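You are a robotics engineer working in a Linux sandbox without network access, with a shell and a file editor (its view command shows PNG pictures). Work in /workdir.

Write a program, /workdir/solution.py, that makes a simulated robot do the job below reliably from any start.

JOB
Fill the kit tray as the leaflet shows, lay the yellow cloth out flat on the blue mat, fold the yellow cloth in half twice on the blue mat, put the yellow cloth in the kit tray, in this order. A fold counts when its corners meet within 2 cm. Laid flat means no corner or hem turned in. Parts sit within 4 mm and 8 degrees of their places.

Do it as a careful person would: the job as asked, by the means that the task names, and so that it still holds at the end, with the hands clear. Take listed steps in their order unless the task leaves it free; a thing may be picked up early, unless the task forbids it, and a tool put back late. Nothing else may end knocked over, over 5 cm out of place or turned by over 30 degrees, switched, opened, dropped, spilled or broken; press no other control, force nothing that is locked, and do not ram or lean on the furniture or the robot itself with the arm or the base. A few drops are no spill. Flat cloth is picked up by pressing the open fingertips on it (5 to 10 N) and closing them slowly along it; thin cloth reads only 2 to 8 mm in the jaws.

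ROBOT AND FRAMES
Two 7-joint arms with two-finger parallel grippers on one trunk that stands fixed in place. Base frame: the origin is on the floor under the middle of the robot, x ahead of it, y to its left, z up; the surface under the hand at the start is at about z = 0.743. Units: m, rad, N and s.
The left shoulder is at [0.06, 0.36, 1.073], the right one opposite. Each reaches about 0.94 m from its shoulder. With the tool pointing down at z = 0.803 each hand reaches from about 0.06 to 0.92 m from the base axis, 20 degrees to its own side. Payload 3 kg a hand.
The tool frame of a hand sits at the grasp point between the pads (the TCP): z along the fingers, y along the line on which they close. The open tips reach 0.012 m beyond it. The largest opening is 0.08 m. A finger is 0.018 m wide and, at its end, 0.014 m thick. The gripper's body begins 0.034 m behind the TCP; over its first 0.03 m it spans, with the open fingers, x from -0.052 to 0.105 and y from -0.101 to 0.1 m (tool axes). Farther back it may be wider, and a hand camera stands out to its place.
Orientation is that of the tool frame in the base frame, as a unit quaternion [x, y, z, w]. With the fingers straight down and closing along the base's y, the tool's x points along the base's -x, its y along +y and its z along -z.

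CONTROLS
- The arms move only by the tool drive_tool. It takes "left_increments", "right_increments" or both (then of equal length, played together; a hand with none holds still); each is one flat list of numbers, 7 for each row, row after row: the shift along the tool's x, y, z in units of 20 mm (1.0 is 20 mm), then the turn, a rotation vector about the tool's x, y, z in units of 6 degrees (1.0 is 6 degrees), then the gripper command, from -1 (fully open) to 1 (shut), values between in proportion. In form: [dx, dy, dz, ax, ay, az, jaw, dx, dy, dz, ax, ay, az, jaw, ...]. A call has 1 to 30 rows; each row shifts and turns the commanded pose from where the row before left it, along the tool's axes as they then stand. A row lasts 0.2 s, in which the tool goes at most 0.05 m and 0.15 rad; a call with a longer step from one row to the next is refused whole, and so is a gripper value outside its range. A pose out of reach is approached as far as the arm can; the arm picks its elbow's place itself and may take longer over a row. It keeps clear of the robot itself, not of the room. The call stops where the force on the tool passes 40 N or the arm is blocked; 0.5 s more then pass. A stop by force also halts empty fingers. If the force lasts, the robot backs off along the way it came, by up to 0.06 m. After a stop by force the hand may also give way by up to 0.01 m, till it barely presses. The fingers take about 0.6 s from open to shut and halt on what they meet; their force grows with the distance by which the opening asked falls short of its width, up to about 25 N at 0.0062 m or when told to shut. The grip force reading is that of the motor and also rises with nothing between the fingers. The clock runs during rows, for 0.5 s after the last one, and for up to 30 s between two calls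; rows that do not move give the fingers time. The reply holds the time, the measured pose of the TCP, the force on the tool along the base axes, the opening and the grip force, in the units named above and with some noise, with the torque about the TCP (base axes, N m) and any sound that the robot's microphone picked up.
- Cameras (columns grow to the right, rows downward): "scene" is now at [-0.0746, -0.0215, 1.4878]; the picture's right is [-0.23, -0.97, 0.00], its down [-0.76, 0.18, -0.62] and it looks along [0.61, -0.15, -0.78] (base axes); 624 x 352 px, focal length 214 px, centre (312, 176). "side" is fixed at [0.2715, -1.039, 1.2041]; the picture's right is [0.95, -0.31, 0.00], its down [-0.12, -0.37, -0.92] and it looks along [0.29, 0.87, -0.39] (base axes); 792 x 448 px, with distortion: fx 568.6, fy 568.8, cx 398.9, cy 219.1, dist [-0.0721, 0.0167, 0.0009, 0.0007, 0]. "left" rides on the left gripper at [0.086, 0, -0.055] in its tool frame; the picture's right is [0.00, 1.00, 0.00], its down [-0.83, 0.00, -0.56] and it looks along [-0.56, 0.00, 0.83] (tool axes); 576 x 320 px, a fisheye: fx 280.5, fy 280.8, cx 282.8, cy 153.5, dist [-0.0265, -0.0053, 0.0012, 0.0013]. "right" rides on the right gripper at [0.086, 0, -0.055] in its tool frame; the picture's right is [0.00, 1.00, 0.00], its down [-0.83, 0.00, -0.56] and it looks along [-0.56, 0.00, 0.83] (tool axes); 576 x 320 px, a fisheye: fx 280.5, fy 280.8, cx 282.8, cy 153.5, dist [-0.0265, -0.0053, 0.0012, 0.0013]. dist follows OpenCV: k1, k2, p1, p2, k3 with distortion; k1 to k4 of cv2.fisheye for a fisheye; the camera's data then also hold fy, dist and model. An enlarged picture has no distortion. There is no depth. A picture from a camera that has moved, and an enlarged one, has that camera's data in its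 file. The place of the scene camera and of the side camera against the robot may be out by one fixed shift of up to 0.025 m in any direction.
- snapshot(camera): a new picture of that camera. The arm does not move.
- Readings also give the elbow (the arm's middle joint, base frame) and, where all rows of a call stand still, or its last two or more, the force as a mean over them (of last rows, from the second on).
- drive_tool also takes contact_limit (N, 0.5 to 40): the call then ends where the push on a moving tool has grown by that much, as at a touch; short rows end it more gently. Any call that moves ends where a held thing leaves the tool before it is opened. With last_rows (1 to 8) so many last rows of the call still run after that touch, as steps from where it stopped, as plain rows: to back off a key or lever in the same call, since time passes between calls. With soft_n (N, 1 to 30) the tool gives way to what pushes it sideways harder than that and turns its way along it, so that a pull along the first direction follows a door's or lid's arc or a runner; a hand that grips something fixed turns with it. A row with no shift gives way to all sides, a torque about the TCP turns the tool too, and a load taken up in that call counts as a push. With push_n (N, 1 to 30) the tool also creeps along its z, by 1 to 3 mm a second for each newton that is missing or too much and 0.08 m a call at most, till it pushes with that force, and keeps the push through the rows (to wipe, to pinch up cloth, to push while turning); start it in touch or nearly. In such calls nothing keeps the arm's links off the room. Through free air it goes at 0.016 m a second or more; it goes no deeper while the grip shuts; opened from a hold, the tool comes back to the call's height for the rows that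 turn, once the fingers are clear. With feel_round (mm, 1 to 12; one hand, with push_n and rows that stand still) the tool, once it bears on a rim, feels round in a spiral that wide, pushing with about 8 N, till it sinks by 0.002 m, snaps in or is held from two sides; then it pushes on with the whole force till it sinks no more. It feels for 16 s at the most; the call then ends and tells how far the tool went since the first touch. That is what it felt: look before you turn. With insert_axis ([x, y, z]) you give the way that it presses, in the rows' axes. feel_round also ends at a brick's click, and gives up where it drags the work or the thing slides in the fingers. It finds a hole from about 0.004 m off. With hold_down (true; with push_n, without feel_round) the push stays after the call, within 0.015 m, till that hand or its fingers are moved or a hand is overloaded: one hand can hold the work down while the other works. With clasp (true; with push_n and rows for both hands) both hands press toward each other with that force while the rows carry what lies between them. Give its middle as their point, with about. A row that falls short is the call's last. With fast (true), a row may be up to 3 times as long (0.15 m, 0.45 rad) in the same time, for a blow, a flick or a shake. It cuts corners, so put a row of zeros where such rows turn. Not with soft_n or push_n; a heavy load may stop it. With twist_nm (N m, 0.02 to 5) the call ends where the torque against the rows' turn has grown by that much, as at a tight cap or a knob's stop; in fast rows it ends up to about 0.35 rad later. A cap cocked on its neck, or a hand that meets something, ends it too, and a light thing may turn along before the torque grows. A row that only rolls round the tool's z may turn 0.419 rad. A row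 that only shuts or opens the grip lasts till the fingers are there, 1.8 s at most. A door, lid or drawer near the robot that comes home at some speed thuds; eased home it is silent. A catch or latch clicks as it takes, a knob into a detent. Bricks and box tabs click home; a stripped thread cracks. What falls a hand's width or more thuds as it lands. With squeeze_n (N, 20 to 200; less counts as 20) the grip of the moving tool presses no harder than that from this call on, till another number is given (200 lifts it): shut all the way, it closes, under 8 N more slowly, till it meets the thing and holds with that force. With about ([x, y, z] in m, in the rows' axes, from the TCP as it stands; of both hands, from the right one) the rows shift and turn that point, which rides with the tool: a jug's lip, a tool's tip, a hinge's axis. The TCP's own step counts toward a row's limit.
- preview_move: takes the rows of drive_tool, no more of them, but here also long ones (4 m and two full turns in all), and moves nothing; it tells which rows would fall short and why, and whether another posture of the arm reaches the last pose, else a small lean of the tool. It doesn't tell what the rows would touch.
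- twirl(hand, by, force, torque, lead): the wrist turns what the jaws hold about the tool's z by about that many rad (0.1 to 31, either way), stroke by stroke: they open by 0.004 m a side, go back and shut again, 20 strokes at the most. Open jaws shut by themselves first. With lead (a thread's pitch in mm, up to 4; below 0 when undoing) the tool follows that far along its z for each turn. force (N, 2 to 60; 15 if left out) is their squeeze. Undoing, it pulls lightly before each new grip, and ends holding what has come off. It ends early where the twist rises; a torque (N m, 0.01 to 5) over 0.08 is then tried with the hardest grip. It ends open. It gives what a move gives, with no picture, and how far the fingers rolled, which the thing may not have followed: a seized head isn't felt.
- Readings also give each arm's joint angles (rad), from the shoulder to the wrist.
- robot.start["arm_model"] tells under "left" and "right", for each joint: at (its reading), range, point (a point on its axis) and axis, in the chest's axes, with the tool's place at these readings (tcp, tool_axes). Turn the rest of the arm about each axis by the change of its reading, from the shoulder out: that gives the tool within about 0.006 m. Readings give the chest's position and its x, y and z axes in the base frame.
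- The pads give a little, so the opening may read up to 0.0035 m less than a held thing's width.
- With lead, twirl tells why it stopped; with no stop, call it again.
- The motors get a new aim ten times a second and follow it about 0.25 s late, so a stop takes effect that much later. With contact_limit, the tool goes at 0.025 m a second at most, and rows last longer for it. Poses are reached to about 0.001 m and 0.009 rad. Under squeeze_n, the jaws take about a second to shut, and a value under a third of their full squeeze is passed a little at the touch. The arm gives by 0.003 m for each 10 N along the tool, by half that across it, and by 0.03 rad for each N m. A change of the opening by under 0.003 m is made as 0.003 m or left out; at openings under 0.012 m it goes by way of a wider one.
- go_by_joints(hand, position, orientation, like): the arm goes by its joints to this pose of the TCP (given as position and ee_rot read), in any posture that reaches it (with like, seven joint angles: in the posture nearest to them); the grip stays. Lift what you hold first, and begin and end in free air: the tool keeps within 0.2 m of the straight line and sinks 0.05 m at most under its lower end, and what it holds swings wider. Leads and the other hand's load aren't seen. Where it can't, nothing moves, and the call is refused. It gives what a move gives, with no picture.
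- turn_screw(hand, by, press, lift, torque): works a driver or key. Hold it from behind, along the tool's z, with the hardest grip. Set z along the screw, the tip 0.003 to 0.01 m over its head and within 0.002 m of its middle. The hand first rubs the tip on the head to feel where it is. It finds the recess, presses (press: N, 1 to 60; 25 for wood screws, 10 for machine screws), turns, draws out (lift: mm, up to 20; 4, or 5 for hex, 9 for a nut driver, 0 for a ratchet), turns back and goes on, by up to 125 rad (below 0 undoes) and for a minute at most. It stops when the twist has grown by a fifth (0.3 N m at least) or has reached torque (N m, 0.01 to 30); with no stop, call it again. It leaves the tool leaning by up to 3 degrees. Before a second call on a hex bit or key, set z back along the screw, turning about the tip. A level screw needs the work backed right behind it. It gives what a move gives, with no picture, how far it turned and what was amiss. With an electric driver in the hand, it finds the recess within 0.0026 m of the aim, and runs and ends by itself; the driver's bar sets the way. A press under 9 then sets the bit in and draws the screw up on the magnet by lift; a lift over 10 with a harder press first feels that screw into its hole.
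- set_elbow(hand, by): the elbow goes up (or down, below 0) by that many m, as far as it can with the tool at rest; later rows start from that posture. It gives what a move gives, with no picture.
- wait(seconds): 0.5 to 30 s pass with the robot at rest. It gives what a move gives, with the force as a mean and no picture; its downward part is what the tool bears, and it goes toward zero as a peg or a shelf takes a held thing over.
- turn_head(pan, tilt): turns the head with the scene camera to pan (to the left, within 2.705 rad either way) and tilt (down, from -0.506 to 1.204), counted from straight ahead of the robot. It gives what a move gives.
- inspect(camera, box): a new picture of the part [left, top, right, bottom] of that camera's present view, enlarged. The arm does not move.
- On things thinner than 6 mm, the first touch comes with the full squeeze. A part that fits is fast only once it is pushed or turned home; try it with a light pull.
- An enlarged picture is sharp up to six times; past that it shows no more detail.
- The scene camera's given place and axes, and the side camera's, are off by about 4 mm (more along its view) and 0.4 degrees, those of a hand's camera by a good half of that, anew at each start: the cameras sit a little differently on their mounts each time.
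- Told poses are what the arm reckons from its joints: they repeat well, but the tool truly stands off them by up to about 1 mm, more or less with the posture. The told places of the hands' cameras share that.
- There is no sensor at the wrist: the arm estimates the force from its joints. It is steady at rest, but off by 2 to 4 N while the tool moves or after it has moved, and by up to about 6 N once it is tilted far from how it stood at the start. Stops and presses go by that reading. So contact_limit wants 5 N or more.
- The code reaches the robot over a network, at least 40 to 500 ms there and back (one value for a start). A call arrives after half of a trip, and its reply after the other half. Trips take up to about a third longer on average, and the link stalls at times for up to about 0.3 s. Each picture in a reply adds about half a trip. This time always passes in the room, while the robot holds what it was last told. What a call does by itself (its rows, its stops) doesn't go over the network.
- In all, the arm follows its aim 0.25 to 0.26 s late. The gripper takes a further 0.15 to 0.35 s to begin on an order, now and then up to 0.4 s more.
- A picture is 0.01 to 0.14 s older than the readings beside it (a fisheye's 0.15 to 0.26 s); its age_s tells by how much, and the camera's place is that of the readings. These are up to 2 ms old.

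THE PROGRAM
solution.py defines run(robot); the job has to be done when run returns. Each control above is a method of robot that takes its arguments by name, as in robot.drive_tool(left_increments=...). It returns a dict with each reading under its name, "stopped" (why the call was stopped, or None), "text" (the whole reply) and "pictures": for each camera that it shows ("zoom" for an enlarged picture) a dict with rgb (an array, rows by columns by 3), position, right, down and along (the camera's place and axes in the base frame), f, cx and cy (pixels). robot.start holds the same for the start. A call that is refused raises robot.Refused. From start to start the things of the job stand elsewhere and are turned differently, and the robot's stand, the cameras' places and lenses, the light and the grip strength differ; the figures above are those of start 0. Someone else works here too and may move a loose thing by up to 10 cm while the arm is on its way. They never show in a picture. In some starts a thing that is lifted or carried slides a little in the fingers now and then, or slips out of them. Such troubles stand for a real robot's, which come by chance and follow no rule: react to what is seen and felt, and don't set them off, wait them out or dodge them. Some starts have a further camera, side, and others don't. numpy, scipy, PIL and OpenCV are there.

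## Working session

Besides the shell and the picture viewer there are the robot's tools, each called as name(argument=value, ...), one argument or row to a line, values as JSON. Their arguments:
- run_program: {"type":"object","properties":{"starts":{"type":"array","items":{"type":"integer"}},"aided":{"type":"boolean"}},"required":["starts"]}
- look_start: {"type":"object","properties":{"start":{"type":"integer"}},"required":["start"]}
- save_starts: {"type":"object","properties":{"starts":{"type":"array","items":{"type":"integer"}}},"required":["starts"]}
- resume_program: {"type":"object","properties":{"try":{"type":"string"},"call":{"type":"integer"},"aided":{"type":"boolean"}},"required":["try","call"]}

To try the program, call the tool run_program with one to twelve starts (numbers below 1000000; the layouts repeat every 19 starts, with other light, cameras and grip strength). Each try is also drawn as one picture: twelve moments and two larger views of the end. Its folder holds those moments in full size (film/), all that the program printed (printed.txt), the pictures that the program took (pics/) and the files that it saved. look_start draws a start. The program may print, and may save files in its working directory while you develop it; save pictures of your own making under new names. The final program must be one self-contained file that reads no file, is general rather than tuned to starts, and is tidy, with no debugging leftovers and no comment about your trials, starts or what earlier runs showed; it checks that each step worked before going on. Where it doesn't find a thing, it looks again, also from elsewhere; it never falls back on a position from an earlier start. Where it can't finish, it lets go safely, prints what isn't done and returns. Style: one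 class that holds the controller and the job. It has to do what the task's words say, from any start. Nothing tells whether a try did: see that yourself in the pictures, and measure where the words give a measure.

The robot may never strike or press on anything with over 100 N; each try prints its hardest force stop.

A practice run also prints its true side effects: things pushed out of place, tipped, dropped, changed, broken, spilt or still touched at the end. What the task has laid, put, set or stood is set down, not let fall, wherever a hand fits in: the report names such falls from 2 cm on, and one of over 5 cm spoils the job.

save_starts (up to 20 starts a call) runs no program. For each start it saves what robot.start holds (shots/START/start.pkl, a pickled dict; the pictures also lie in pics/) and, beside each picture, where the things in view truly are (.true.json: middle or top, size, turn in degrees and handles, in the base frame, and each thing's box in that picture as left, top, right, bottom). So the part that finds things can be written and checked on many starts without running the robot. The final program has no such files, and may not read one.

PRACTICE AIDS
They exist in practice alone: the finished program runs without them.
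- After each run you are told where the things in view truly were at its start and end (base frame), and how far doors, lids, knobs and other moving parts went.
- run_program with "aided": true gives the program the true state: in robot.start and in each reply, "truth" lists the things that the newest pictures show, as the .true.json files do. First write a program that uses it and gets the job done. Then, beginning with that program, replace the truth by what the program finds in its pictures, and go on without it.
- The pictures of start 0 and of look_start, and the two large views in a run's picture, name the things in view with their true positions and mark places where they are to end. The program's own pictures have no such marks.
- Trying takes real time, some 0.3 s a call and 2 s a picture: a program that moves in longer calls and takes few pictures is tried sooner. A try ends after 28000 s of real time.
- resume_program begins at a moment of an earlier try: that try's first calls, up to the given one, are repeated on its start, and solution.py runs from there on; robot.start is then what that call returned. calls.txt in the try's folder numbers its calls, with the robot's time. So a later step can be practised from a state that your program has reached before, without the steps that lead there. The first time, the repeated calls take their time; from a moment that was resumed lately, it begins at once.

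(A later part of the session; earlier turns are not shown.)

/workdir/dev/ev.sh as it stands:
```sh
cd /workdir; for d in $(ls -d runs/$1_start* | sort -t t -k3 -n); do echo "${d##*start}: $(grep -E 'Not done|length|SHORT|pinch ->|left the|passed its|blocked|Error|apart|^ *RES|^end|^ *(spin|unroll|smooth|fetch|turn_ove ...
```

```bash
cd /workdir; sh dev/ev.sh 156; grep -E 'DBG (up|down|strip|landed|shut|ridge|lean)|RES f|folded [123]|arch' runs/156_start*/log.txt | sed 's#runs/156_start##; s#/log.txt##' | cut -c1-170
```

```text
101:  start t 72 c 25 unfold p L0.343 p A272-308T p A203-226T smooth-1 smooth1  flat 0.97 287 404 t 230 c 94 p  f1 T [4, 16] c 111 p p  f2 F [61] c 156  redo unfold p L0.339 p A289-329T p A206-228T turn_over0 spin0  Not done time 
102: BLOCK BLOCK  start t 75 c 25 unfold p L0.336 p A286-336F p A206-231T unroll0 unroll2 turn_over3 FORCE p A221-230T unroll1 unroll3 smooth-1  flat 0.99 285 407 t 343 c 140 p  f1 T [4, 4] c 157 p  f2 F [52] c 200  redo  Not done time 
103:  start t 73 c 24 unfold p L0.262 p L0.280 p L0.347 pF[0.0] pF[0.0] LOST p A255-265T p A154-165T turn_over3 p A242-247F unroll0 smooth-1 smooth1  flat 0.98 289 407 t 399 c 157 p  f1 T [5, 5] c 174 p  f2 T [22] c 213  f3 T [8] c 237  done  Not done time 
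104:  start t 78 c 24 unfold p L0.270 p L0.322 p A265-298T p A179-208T turn_over2 spin2 turn_over3 p A222-237F turn_over3 p A238-246F smooth-1 smooth1  flat 0.99 287 409 t 398 c 152 p  f1 T [2, 4] c 169 p  f2 T [19] c 208  f3 T [8] c 232  done  Not done time 
105:  start t 77 c 24 unfold p L0.336 p A277-325F p A183-204T turn_over3 LOST p A230-241T unroll2 turn_over3 FORCE p A241-248F unroll3 smooth-1 smooth1  flat 0.98 282 403 t 372 c 146 p  f1 T [6, 9] c 165 p  f2 F [25] c 204  f3 T [15] c 228  done  Not done time 
106:  start t 77 c 24 unfold LOST p L0.261 p L0.312 p A265-296T p A190-216T turn_over0 spin0 turn_over3 p A240-25F  flat 0.97 281 403 t 291 c 116 p  f1 T [5, 7] c 133 p  f2 F [24] c 172  f3 F [19] c 195  done  Not done time 
107:  start t 78 c 25 unfold p L0.320 LOST p A264-312F p A142-162T SHORT turn_over2 spin2 turn_over0 spin0 turn_over2 spin2 turn_over3 p A207-223F turn_over3 p A235-244T unroll3 smooth-1 smooth1 turn_over3 p A239-25F smooth-1 smooth1 unroll2  flat 0.98 279 399 t 506 c 214 p  f1 T [1, 13] c 231 p p  f2 F [231] c 267  redo  Not done time 
108:  start t 76 c 25 unfold p L0.293 p L0.347 p A276-318T p A190-203T turn_over3 p A236-25F unroll2 turn_over3 p A236-247F unroll1 smooth-1 smooth1  flat 0.99 290 409 t 392 c 157 p  f1 T [4, 6] c 174 p  f2 F [23] c 215  f3 T [15] c 239  done  Not done time 
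109: SHORT SHORT BLOCK BLOCK  start t 74 c 25 unfold p L0.213 p L0.211 p L0.227 p L0.242 p L0.178 p L0.256 unfold p L0.334 p A285-334F p A177-194T  Not done time 
110:  start t 75 c 24 unfold p L0.295 p L0.343 p A282-315T p A170-191T turn_over3 p A230-244F turn_over3 p A234-249F smooth-1  flat 0.99 289 410 t 334 c 128 p SHORT  f1 T [4, 9] c 145 p  f2 T [21] c 184 p  f3 F [35] c 213  done  Not done time 
111:  start t 81 c 24 unfold p L0.273 p L0.348 p A283-327T p A206-232T turn_over3 p A240-25F  flat 0.97 288 405 t 292 c 104 p SHORT  f1 T [8, 17] c 121 p  f1 F [9, 16] c 154 p pF[0.0]  redo  Not done time 
112: LOST  start t 72 c 24 unfold p L0.250 p L0.361 p A291-333T p A228-24F turn_over3 FORCE p A243-250F unroll0 FORCE smooth-1 smooth1 turn_over3 FORCE p A240-245T turn_over3 FORCE p A246-25F unroll0 smooth-1 FORCE smooth1 turn_over3 FORCE p A242-248F  flat 0.97 273 382 t 501 c 213 p  f1 T [12, 30] c 230 p  f2 F [42] c 264  f3 F [25] c 287  done  Not done time 
101: RES flat 0.97 287 404 t 230 c 94
101:   DBG up fwd [-0.  6. 19.  5.] side [-145.  140.  146. -142.] z [32. 51. 39. 32.] gap 291 [0.002, 0.002]
101:   DBG lean 25
101:   DBG down fwd [-134. -115. -122. -128.] side [-145.  147.  151. -143.] z [0. 1. 0. 0.] gap 297 [0.002, 0.002]
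101: folded 1 0.1477 0.2948 0.963 [ 5.  2. -1.  8.] [295. 144. 290. 144.]
101: RES f1 T [4, 16] c 111
101:   DBG strip fwd [ 147.  147. -147. -147.] side [-16. -12.   6.  22.] z [0. 0. 0. 0.]
101:   arch 0.0235 0.029 0.001
101:   DBG shut fwd [  88.  105. -117. -112.] side [-71. -63. -43. -25.] z [0. 0. 0. 1.] gap 222 [0.0023, 0.002]
101:   DBG up fwd [-14. -19. -12. -28.] side [-70. -55. -66. -48.] z [77. 54. 53. 53.] gap 25 [0.0023, 0.002]
101:   DBG lean 25
101:   DBG down fwd [ -65. -101. -112. -118.] side [-88. -66. -73. -47.] z [1. 0. 0. 0.] gap 67 [0.0026, 0.002]
101:   DBG shut fwd [ -66.  -96. -108. -115.] side [-92. -72. -80. -54.] z [3. 0. 0. 0.] gap 62 [0.0026, 0.002]
101:   DBG landed fwd [ -76. -104. -117. -124.] side [-88. -69. -75. -50.] z [3. 0. 0. 0.] gap 62 [0.0304, 0.03]
101: folded 2 0.1571 0.1654 0.855 [30. -0.  8.  4.] [165. 124. 155. 178.]
101: RES f2 F [61] c 156
102: RES flat 0.99 285 407 t 343 c 140
102:   DBG up fwd [  0.  20.  16. -14.] side [-145. -143.  146.  148.] z [31. 43. 40. 35.] gap 294 [0.0018, 0.0021]
102:   DBG lean 25
102:   DBG down fwd [-128. -123. -125. -131.] side [-149. -147.  147.  144.] z [ 4.  0.  0. 19.] gap 296 [0.0018, 0.0021]
102: folded 1 0.15 0.2972 0.975 [ 3.  2.  2. -1.] [296. 148. 292. 147.]
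102: RES f1 T [4, 4] c 157
102:   DBG strip fwd [ 147.  146. -147. -145.] side [-1.  3.  1. -3.] z [ 5.  0.  0. 20.]
102:   arch 0.01525 0.03 0.0014999999999999998
102:   arch 0.020124999999999997 0.02 0.00885
102:   arch 0.024 0.015 0.009000000000000001
102:   DBG shut fwd [  91.   92. -119. -110.] side [-78. -76. -66. -67.] z [ 5.  0.  0. 18.] gap 211 [0.0024, 0.0028]
102:   DBG up fwd [ -8. -18.  14.  -5.] side [-81. -59. -40. -66.] z [72. 72. 22. 56.] gap 47 [0.0024, 0.0028]
102:   DBG lean 25
102:   DBG down fwd [ -81.  -82. -134. -112.] side [-85. -71. -60. -71.] z [ 0. 15.  0.  3.] gap 59 [0.0024, 0.0028]
102:   DBG shut fwd [ -76.  -78. -128. -107.] side [-89. -76. -69. -79.] z [ 0. 14.  0.  7.] gap 56 [0.0021, 0.0028]
102:   DBG landed fwd [ -72.  -74. -122. -102.] side [-91. -78. -74. -82.] z [ 0. 15.  0.  8.] gap 52 [0.0301, 0.0297]
102: folded 2 0.1499 0.1614 0.905 [-0.  5.  9.  7.] [143. 150. 153. 134.]
102: RES f2 F [52] c 200
103: RES flat 0.98 289 407 t 399 c 157
103:   DBG up fwd [ 9. -7. -4. 11.] side [-143. -141.  152.  151.] z [33. 33. 32. 37.] gap 295 [0.0021, 0.0022]
103:   DBG lean 25
103:   DBG down fwd [-125. -130. -130. -125.] side [-143. -141.  153.  151.] z [0. 2. 0. 0.] gap 296 [0.0021, 0.0022]
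103: folded 1 0.1531 0.2999 0.966 [2. 5. 1. 1.] [300. 148. 295. 151.]
103: RES f1 T [5, 5] c 174
103:   DBG strip fwd [ 146.  148. -147. -148.] side [-2.  3.  2. -3.] z [2. 0. 0. 1.]
103:   arch 0.020875 0.013 0.002
103:   DBG shut fwd [ 107.  116. -110. -110.] side [-70. -65. -74. -76.] z [2. 0. 0. 1.] gap 227 [0.0022, 0.0035]
103:   DBG up fwd [ -8.  -8.  -8. -20.] side [-74. -69. -76. -86.] z [56. 42. 42. 57.] gap 21 [0.0022, 0.0034]
103:   DBG lean 25
103:   DBG down fwd [ -92. -113. -115. -104.] side [-91. -88. -87. -92.] z [0. 0. 1. 5.] gap 23 [0.0022, 0.0034]
103:   DBG shut fwd [ -86. -106. -109. -102.] side [-95. -92. -92. -96.] z [0. 0. 0. 5.] gap 23 [0.0022, 0.003]
103:   DBG landed fwd [ -90. -110. -113. -109.] side [-91. -87. -87. -89.] z [0. 0. 0. 6.] gap 23 [0.0302, 0.0301]
103: folded 2 0.1513 0.1528 0.961 [7. 1. 4. 4.] [150. 143. 150. 155.]
103: RES f2 T [22] c 213
103:   DBG ridge 0.0035
103:   DBG shut fwd [-107. -127. -129. -126.] side [-89. -87. -86. -87.] z [0. 0. 0. 6.] gap 22 [0.0035]
103:   DBG up fwd [ -94. -112. -114. -111.] side [-67. -60. -59. -61.] z [0. 0. 0. 1.] gap 22 [0.0032]
103:   DBG lean 25
103:   DBG down fwd [-130. -137. -138. -135.] side [-72. -71. -69. -70.] z [1. 3. 4. 8.] gap 9 [0.0034]
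103: folded 3 0.1514 0.1525 0.973 [ 3.  3. -1.  3.] [150. 149. 150. 150.]
103: RES f3 T [8] c 237
104: RES flat 0.99 287 409 t 398 c 152
104:   DBG up fwd [ -2. -12.   6.   3.] side [-144.  147.  148. -146.] z [33. 36. 34. 32.] gap 295 [0.0019, 0.0019]
104:   DBG lean 25
104:   DBG down fwd [-132. -126. -123. -130.] side [-143.  150.  150. -147.] z [0. 3. 0. 0.] gap 297 [0.0019, 0.0019]
104: folded 1 0.1488 0.2951 0.97 [4. 0. 4. 1.] [292. 143. 292. 146.]
104: RES f1 T [2, 4] c 169
104:   DBG strip fwd [ 145.  149. -148. -147.] side [-2. -1.  2.  0.] z [0. 0. 0. 4.]
104:   arch 0.0225 0.021 -0.008
104:   DBG shut fwd [ 108.  118. -113. -109.] side [-70. -68. -66. -66.] z [0. 0. 0. 4.] gap 231 [0.0027, 0.0038]
104:   DBG up fwd [ 15.   9.   1. -16.] side [-78. -79. -79. -79.] z [57. 48. 50. 60.] gap 31 [0.0027, 0.0035]
104:   DBG lean 25
104:   DBG down fwd [ -95. -114. -112. -106.] side [-89. -83. -87. -83.] z [0. 0. 0. 8.] gap 19 [0.0027, 0.0035]
104:   DBG shut fwd [ -86. -105. -103.  -98.] side [-97. -93. -97. -93.] z [0. 0. 0. 9.] gap 19 [0.0027, 0.003]
104:   DBG landed fwd [ -93. -111. -109. -108.] side [-95. -89. -93. -88.] z [0. 0. 0. 8.] gap 19 [0.0298, 0.0301]
104: folded 2 0.1497 0.1497 0.966 [7. 1. 2. 5.] [148. 140. 150. 152.]
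104: RES f2 T [19] c 208
104:   DBG ridge 0.0035
104:   DBG shut fwd [-106. -125. -122. -121.] side [-95. -89. -92. -88.] z [0. 0. 0. 8.] gap 20 [0.0035]
104:   DBG up fwd [-101. -116. -115. -112.] side [-56. -44. -48. -45.] z [0. 0. 0. 8.] gap 19 [0.0034]
104:   DBG lean 25
104:   DBG down fwd [-131. -138. -136. -131.] side [-72. -67. -69. -65.] z [ 1.  1.  1. 11.] gap 9 [0.0034]
104: folded 3 0.15 0.1501 0.971 [1. 3. 0. 6.] [146. 150. 149. 148.]
104: RES f3 T [8] c 232
105: RES flat 0.98 282 403 t 372 c 146
105:   DBG up fwd [-10.  10. -12. -18.] side [-147. -143.  147.  136.] z [31. 35. 38. 34.] gap 294 [0.0022, 0.0022]
105:   DBG lean 25
105:   DBG down fwd [-133. -126. -126. -132.] side [-150. -146.  148.  140.] z [3. 0. 8. 8.] gap 298 [0.0022, 0.0022]
105: folded 1 0.1501 0.2986 0.963 [5. 3. 0. 2.] [299. 149. 291. 146.]
105: RES f1 T [6, 9] c 165
105:   DBG strip fwd [ 147.  145. -150. -142.] side [-3.  3.  3. -3.] z [4. 0. 8. 8.]
105:   arch 0.022 0.014 0.0045
105:   DBG shut fwd [ 120.  124. -108.  -99.] side [-69. -62. -67. -70.] z [4. 0. 9. 9.] gap 232 [0.0022, 0.0029]
105:   DBG up fwd [ -9. -22. -34. -43.] side [-74. -63. -56. -64.] z [50. 42. 47. 66.] gap 35 [0.0022, 0.0029]
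105:   DBG lean 25
105:   DBG down fwd [ -94. -114. -110.  -99.] side [-98. -82. -83. -86.] z [ 1.  6. 13. 11.] gap 25 [0.0022, 0.0029]
105:   DBG shut fwd [ -89. -109. -107.  -96.] side [-103.  -88.  -89.  -92.] z [ 1.  6. 13. 12.] gap 25 [0.0022, 0.0029]
105:   DBG landed fwd [ -89. -109. -106.  -97.] side [-103.  -87.  -88.  -91.] z [ 1.  6. 13. 12.] gap 26 [0.0301, 0.0301]
105: folded 2 0.15 0.1577 0.944 [15.  6.  2.  4.] [150. 147. 147. 162.]
105: RES f2 F [25] c 204
105:   DBG ridge 0.0042
105:   DBG shut fwd [-105. -125. -122. -113.] side [-97. -81. -83. -86.] z [ 1.  6. 13. 12.] gap 26 [0.0042]
105:   DBG up fwd [ -95. -110. -108. -101.] side [-65. -45. -47. -52.] z [ 1.  5. 12. 12.] gap 25 [0.0038]
105:   DBG lean 25
105:   DBG down fwd [-131. -137. -134. -122.] side [-73. -61. -61. -63.] z [ 1.  9. 16. 20.] gap 15 [0.0042]
105: folded 3 0.1503 0.1542 0.964 [-0.  2.  3.  7.] [144. 150. 158. 149.]
105: RES f3 T [15] c 228
106: RES flat 0.97 281 403 t 291 c 116
106:   DBG up fwd [  2.  10. -25. -10.] side [ 143. -148. -146.  139.] z [31. 37. 42. 32.] gap 291 [0.0024, 0.0022]
106:   DBG lean 25
106:   DBG down fwd [-128. -122. -119. -131.] side [ 143. -151. -147.  139.] z [ 2.  0. 26.  4.] gap 294 [0.0024, 0.0022]
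106: folded 1 0.1514 0.3001 0.969 [ 4. -1.  7. -0.] [291. 149. 300. 151.]
106: RES f1 T [5, 7] c 133
106:   DBG strip fwd [ 142.  147. -146. -143.] side [ 8.  3. -3. -7.] z [27.  0.  3.  4.]
106:   arch 0.010250000000000002 0.008 -0.0035000000000000005
106:   DBG shut fwd [ 108.  123. -128. -115.] side [-59. -65. -64. -68.] z [28.  0.  4.  4.] gap 251 [0.0028, 0.0029]
106:   DBG up fwd [ 46. -10. -15. -42.] side [-81. -63. -79. -61.] z [68. 36. 37. 59.] gap 89 [0.0028, 0.0029]
106:   DBG lean 25
106:   DBG down fwd [-109. -128. -130. -112.] side [-85. -69. -85. -83.] z [0. 3. 4. 6.] gap 25 [0.0028, 0.0029]
106:   DBG shut fwd [-108. -125. -127. -109.] side [-88. -74. -90. -89.] z [0. 4. 5. 6.] gap 23 [0.0028, 0.0028]
106:   DBG landed fwd [-117. -135. -136. -120.] side [-81. -64. -80. -82.] z [0. 3. 5. 6.] gap 24 [0.0298, 0.0298]
106: folded 2 0.1494 0.1583 0.956 [4. 3. 2. 4.] [161. 142. 147. 149.]
106: RES f2 F [24] c 172
106:   DBG ridge 0.0038
106:   DBG shut fwd [-125. -141. -142. -126.] side [-77. -60. -75. -78.] z [0. 3. 5. 5.] gap 23 [0.0038]
106:   DBG up fwd [-103. -118. -119. -106.] side [-56. -38. -53. -58.] z [0. 2. 4. 4.] gap 23 [0.0022]
106:   DBG lean 25
106:   DBG down fwd [-129. -141. -142. -132.] side [-55. -40. -54. -56.] z [1. 2. 4. 5.] gap 19 [0.0022]
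106: folded 3 0.1532 0.1597 0.935 [ 3. -0.  1.  5.] [146. 145. 155. 162.]
106: RES f3 F [19] c 195
107: RES flat 0.98 279 399 t 506 c 214
107:   DBG up fwd [ 8.  5. -0.  3.] side [-147.  135.  147. -149.] z [34. 44. 40. 35.] gap 295 [0.0021, 0.0018]
107:   DBG lean 25
107:   DBG down fwd [-129. -118. -127. -131.] side [-150.  136.  145. -151.] z [0. 8. 0. 0.] gap 296 [0.0021, 0.0018]
107: folded 1 0.1504 0.2987 0.966 [ 4. -0.  2.  3.] [295. 146. 294. 145.]
107: RES f1 T [1, 13] c 231
107:   DBG strip fwd [ 146.  145. -141. -150.] side [-5. -3.  9. -1.] z [0. 0. 8. 0.]
107:   arch 0.0016250000000000014 0.006 0.04249999999999999
107:   arch 0.0033749999999999995 0.008 0.041499999999999995
107:   arch 0.0041875 0.028 0.03150000000000001
107:   arch 0.005750000000000002 0.031 0.03000000000000001
107:   arch 0.0149375 0.022 0.024500000000000008
107:   DBG landed fwd [ 117.  117. -102. -112.] side [-51. -50. -38. -49.] z [0. 0. 7. 0.] gap 229 [0.0021, 0.0598]
107: folded 2 0.1539 0.2299 0.827 [18. 12.  1.  3.] [237. 156. 195. 162.]
107: RES f2 F [231] c 267
108: RES flat 0.99 290 409 t 392 c 157
108:   DBG up fwd [  3. -30.   5.  19.] side [ 146.  133. -152. -143.] z [35. 36. 34. 38.] gap 298 [0.0023, 0.0019]
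108:   DBG lean 25
108:   DBG down fwd [-127. -133. -129. -125.] side [ 143.  140. -156. -150.] z [0. 7. 0. 0.] gap 299 [0.0023, 0.0019]
108: folded 1 0.149 0.3004 0.961 [3. 2. 3. 0.] [298. 148. 292. 146.]
108: RES f1 T [4, 6] c 174
108:   DBG strip fwd [ 150.  146. -149. -146.] side [ 3.  5. -2. -7.] z [0. 0. 0. 7.]
108:   arch 0.015375 0.018 0.0025
108:   arch 0.018000000000000002 0.008 0.0035000000000000005
108:   DBG shut fwd [ 124.  126. -104.  -88.] side [-65. -62. -81. -83.] z [ 0.  0.  0. 11.] gap 230 [0.003, 0.0034]
108:   DBG up fwd [  6. -19. -17. -36.] side [-76. -65. -74. -79.] z [46. 38. 36. 61.] gap 42 [0.003, 0.0034]
108:   DBG lean 25
108:   DBG down fwd [-106. -122. -123. -102.] side [-84. -75. -84. -89.] z [ 0.  0.  1. 13.] gap 24 [0.003, 0.0042]
108:   DBG shut fwd [-110. -125. -126. -105.] side [-85. -76. -85. -90.] z [ 0.  0.  1. 14.] gap 24 [0.003, 0.0027]
108:   DBG landed fwd [-120. -135. -136. -117.] side [-78. -67. -76. -82.] z [ 0.  0.  0. 13.] gap 24 [0.03, 0.0296]
108: folded 2 0.1513 0.1553 0.94 [ 5.  6. -2.  8.] [157. 141. 146. 151.]
108: RES f2 F [23] c 215
108:   DBG ridge 0.0038
108:   DBG shut fwd [-121. -135. -135. -118.] side [-74. -63. -72. -78.] z [ 0.  0.  2. 13.] gap 23 [0.0038]
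108:   DBG up fwd [-101. -114. -114. -100.] side [-55. -43. -53. -61.] z [ 0.  0.  1. 11.] gap 23 [0.0034]
108:   DBG lean 25
108:   DBG down fwd [-127. -137. -135. -122.] side [-73. -66. -72. -73.] z [ 4.  5.  7. 18.] gap 16 [0.0034]
108: folded 3 0.1485 0.1561 0.952 [ 5. -2.  3.  3.] [144. 145. 148. 156.]
108: RES f3 T [15] c 239
110: RES flat 0.99 289 410 t 334 c 128
110:   DBG up fwd [ 8. 14. -7. -1.] side [ 150. -144. -149.  146.] z [34. 38. 31. 34.] gap 299 [0.002, 0.002]
110:   DBG lean 25
110:   DBG down fwd [-120. -130. -134. -129.] side [ 155. -144. -146.  148.] z [0. 0. 1. 0.] gap 301 [0.002, 0.002]
110: folded 1 0.1464 0.2986 0.974 [ 5. -0.  4. -0.] [295. 144. 291. 146.]
110: RES f1 T [4, 9] c 145
110:   DBG strip fwd [ 150.  147. -152. -145.] side [-4. -2.  6. -0.] z [3. 0. 0. 0.]
110:   arch 0.02975 0.017 -0.004999999999999999
110:   DBG shut fwd [ 118.  119. -114. -101.] side [-67. -64. -67. -74.] z [2. 0. 0. 0.] gap 233 [0.0025, 0.005]
110:   DBG up fwd [ 22.  -4. -12. -27.] side [-83. -78. -85. -84.] z [58. 53. 52. 77.] gap 49 [0.0025, 0.005]
110:   DBG lean 25
110:   DBG down fwd [-102. -109. -115.  -93.] side [-88. -80. -89. -90.] z [0. 2. 2. 0.] gap 21 [0.0026, 0.005]
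110:   DBG shut fwd [ -89.  -98. -100.  -74.] side [-102.  -94. -104. -101.] z [1. 3. 3. 3.] gap 26 [0.0026, 0.0031]
110:   DBG landed fwd [-103. -112. -117.  -95.] side [-95. -84. -94. -95.] z [1. 2. 2. 1.] gap 21 [0.0296, 0.0301]
110: folded 2 0.1482 0.1489 0.962 [1. 5. 1. 5.] [146. 147. 147. 144.]
110: RES f2 T [21] c 184
110:   DBG ridge 0.0023
110:   DBG shut fwd [-80. -90. -88. -66.] side [-95. -86. -95. -89.] z [0. 2. 1. 2.] gap 24 [0.0031]
110:   DBG up fwd [-74. -80. -82. -58.] side [-69. -59. -68. -68.] z [1. 1. 1. 4.] gap 24 [0.0029]
110:   DBG lean 25
110:   DBG down fwd [-115. -107. -106.  -79.] side [-75. -69. -77. -74.] z [2. 3. 1. 3.] gap 36 [0.0031]
110: folded 3 0.149 0.1528 0.933 [ 6. -1.  2.  6.] [139. 137. 150. 157.]
110: RES f3 F [35] c 213
111: RES flat 0.97 288 405 t 292 c 104
111:   DBG up fwd [25. -6. -6.  6.] side [-157. -149.  143.  135.] z [52. 36. 34. 35.] gap 302 [0.002, 0.0022]
111:   DBG lean 25
111:   DBG down fwd [-114. -130. -130. -127.] side [-160. -149.  144.  136.] z [0. 2. 5. 0.] gap 304 [0.002, 0.0022]
111: folded 1 0.1505 0.3034 0.951 [3. 8. 2. 4.] [304. 147. 292. 148.]
111: RES f1 T [8, 17] c 121
111:   DBG strip fwd [ 141.  152. -143. -151.] side [-2. 11. -4. -5.] z [2. 0. 0. 5.]
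111:   arch 0.0055625000000000015 0.01 -0.03450000000000001
111:   DBG landed fwd [ 135.  145. -127. -133.] side [-34. -19. -34. -31.] z [2. 0. 0. 3.] gap 278 [0.0022, 0.0596]
111: folded 1 0.1496 0.302 0.917 [6. 9. 3. 5.] [309. 149. 274. 145.]
111: RES f1 F [9, 16] c 154
111:   DBG strip fwd [ 142.  151. -142. -151.] side [-4. 10. -3. -3.] z [2. 0. 0. 2.]
111:   DBG landed fwd [ 141.  149. -137. -143.] side [-0. 12.  3.  8.] z [2. 0. 0. 2.] gap 293 [0.04, 0.0596]
112: RES flat 0.97 273 382 t 501 c 213
112:   DBG up fwd [ 3. -1.  2. -7.] side [ 148. -132. -155.  136.] z [32. 53. 35. 30.] gap 303 [0.002, 0.002]
112:   DBG lean 25
112:   DBG down fwd [-123. -105. -129. -130.] side [ 150. -132. -153.  139.] z [1. 6. 2. 9.] gap 304 [0.002, 0.002]
112: folded 1 0.1487 0.3027 0.964 [4. 1. 1. 0.] [301. 144. 292. 145.]
112: RES f1 T [12, 30] c 230
112:   DBG strip fwd [ 153.  134. -149. -138.] side [-6. 17. -2. -9.] z [5. 7. 1. 9.]
112:   arch 0.0159375 0.014 -0.0025
112:   DBG shut fwd [ 120.  104. -109.  -90.] side [-68. -45. -74. -79.] z [3. 5. 1. 9.] gap 229 [0.0025, 0.0035]
112:   DBG up fwd [  8.   2. -17. -21.] side [-81. -48. -77. -75.] z [52. 53. 41. 62.] gap 36 [0.0025, 0.0035]
112:   DBG lean 19
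112:   DBG down fwd [ -77.  -94. -108.  -86.] side [-106.  -68.  -97.  -96.] z [4. 0. 2. 9.] gap 41 [0.0025, 0.0035]
112:   DBG landed fwd [ -80.  -97. -114.  -96.] side [-103.  -64.  -92.  -93.] z [ 5.  0.  2. 10.] gap 42 [0.0295, 0.0305]
112: folded 2 0.1568 0.16 0.912 [19. -3.  4.  1.] [163. 130. 147. 162.]
112: RES f2 F [42] c 264
112:   DBG ridge 0.0035
112:   DBG shut fwd [ -97. -115. -128. -110.] side [-108.  -69.  -95.  -98.] z [ 5.  0.  4. 11.] gap 43 [0.0035]
112:   DBG up fwd [ -99. -101. -124. -109.] side [-64. -21. -41. -49.] z [ 5.  0.  3. 10.] gap 43 [0.0025]
112:   DBG lean 25
112:   DBG down fwd [-121. -138. -136. -121.] side [-77. -58. -70. -75.] z [ 1.  1.  5. 13.] gap 25 [0.0025]
112: folded 3 0.1511 0.1602 0.931 [ 4. -1. -2.  8.] [144. 143. 150. 162.]
112: RES f3 F [25] c 287
```

```bash
cd /workdir; ls runs/156_start104 runs/156_start104/pics | tr '\n' ' '; echo; grep -n "def prof" -A8 dev/*.py | head -30; grep -nE "^(LEANING|DRAPE|OVER_RIM|STRIP_TURN|TOUCH|SWING|STROKE|EDGE|BITE|LAYER|ARCH_BOX)" dev/job.py
```

```text
runs/156_start104: calls.txt film film.png log.txt o01.pkl o02.pkl o03.pkl o04.pkl o05.pkl o06.pkl o07.pkl o08.pkl o09.pkl o10.pkl o11.pkl o12.pkl o13.pkl o14.pkl o15.pkl o16.pkl pics printed.txt s01.png s02.png s03.png s04.png s05.png s06.png s07.png solution.py v01.png v02.png v03.png v04.png v05.png v06.png v07.png v08.png v09.png v10.png v11.png v12.png v13.png v14.png v15.png v16.png  runs/156_start104/pics: 000_left.json 000_left.png 000_right.json 000_right.png 000_scene.json 000_scene.png 000_side.json 000_side.png 004_right.json 004_right.png 008_right.json 008_right.png 011_zoom.json 011_zoom.png 015_zoom.json 015_zoom.png 042_zoom.json 042_zoom.png 047_zoom.json 047_zoom.png 061_zoom.json 061_zoom.png 077_zoom.json 077_zoom.png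 096_zoom.json 096_zoom.png 118_zoom.json 118_zoom.png 128_zoom.json 128_zoom.png 149_zoom.json 149_zoom.png 170_zoom.json 170_zoom.png 180_zoom.json 180_zoom.png 190_zoom.json 190_zoom.png 191_scene.json 191_scene.png 198_scene.json 198_scene.png 200_scene.json 200_scene.png 208_zoom.json 208_zoom.png 209_scene.json 209_scene.png 219_zoom.json 219_zoom.png 221_zoom.json 221_zoom.png 225_scene.json 225_scene.png 226_zoom.json 226_zoom.png 229_scene.json 229_scene.png 232_scene.json 232_scene.png 233_zoom.json 233_zoom.png 237_scene.json 237_scene.png 238_zoom.json 238_zoom.png 243_scene.json 243_scene.png 250_zoom.json 250_zoom.png 253_right.json 253_right.png 255_zoom.json 255_zoom.png 259_scene.json 259_scene.png 260_zoom.json 260_zoom.png 263_scene.json 263_scene.png 265_scene.json 265_scene.png 266_zoom.json 266_zoom.png 272_right.json 272_right.png 275_zoom.json 275_zoom.png 278_zoom.json 278_zoom.png 281_zoom.json 281_zoom.png 
dev/chook.py:79:def prof(J,tag,hands=HANDS,box=(208,170,358,300)):
dev/chook.py-80-    ims=[]
dev/chook.py-81-    for h in hands:
dev/chook.py-82-        pic=J.call('inspect',camera=h,box=list(box))['pictures']['zoom']; im=np.ascontiguousarray(pic['rgb'][...,::-1]); t=truth(J,'yellow cloth')
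dev/chook.py-83-        if t:
dev/chook.py-84-            for k in t['own_corners']: q=tuple(int(v) for v in np.clip(J.project(pic,k),-999,9999)); cv2.circle(im,q,5,(0,0,255),2)
dev/chook.py-85-        im=cv2.resize(im,(460,int(460*im.shape[0]/im.shape[1])),interpolation=cv2.INTER_AREA); ims.append(im[:,::-1] if h=="left" else im)
dev/chook.py-86-    im=np.ascontiguousarray(np.vstack([i[40:40+460//len(ims)] if len(ims)>1 else i for i in ims])); cv2.putText(im,tag,(5,24),0,0.8,(0,0,255),2); J.ns+=1; cv2.imwrite(f's{J.ns:02d}.png',im)
13:ARCH_BOX = (163, 60, 403, 300)
27:TOUCH = 0.7565
28:SWING = ((0.14, 1), (0.55, 1), (0.96, 1), (0.65, 0.79), (0.38, 0.38), (0.14, 0.12), (0.07, 0.08), (0, 0.06), (0, 0.03), (0, 0))
31:BITE, PLEAT, EDGE, LAYER = 0.039, 0.046, 0.011, 0.0012
34:STROKE = ((0.005, 0), (0.02, 0.005), (0.032, 0.002))
35:DRAPE = ((0.215, 0.165, 0), (0.215, 0.136, 0), (0.125, 0.107, 0), (0.055, 0.06, 0), (0.015, 0.023, 0), (0, 0.008, 0))
36:LEANING = ((0.25, 0.165, 0), (0.25, 0.13, 1), (0.1, 0.08, 1), (0.05, 0.04, 1), (0.018, 0.018, 0.8), (0, 0.008, 0))
37:OVER_RIM = ((0.19, 0.068, 0), (0.12, 0.068, 0), (0.05, 0.052, 0), (0.01, 0.018, 0), (0, 0.008, 0))
39:STRIP_TURN = -38
```

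```bash
cd /workdir; python3 - <<'E'
import cv2,numpy as np,glob
rows=[]
for s in (103,104,108):
    v=sorted(glob.glob(f'runs/156_start{s}/v*.png')); ss=sorted(glob.glob(f'runs/156_start{s}/s0*.png'))
    fs=[ss[1],ss[2],ss[3]]+v[-3:-1]
    rows.append(np.hstack([cv2.resize(cv2.imread(f),(380,380)) for f in fs]))
cv2.imwrite('dev/m.png',np.vstack(rows))
E
```

```text
(no output)
```

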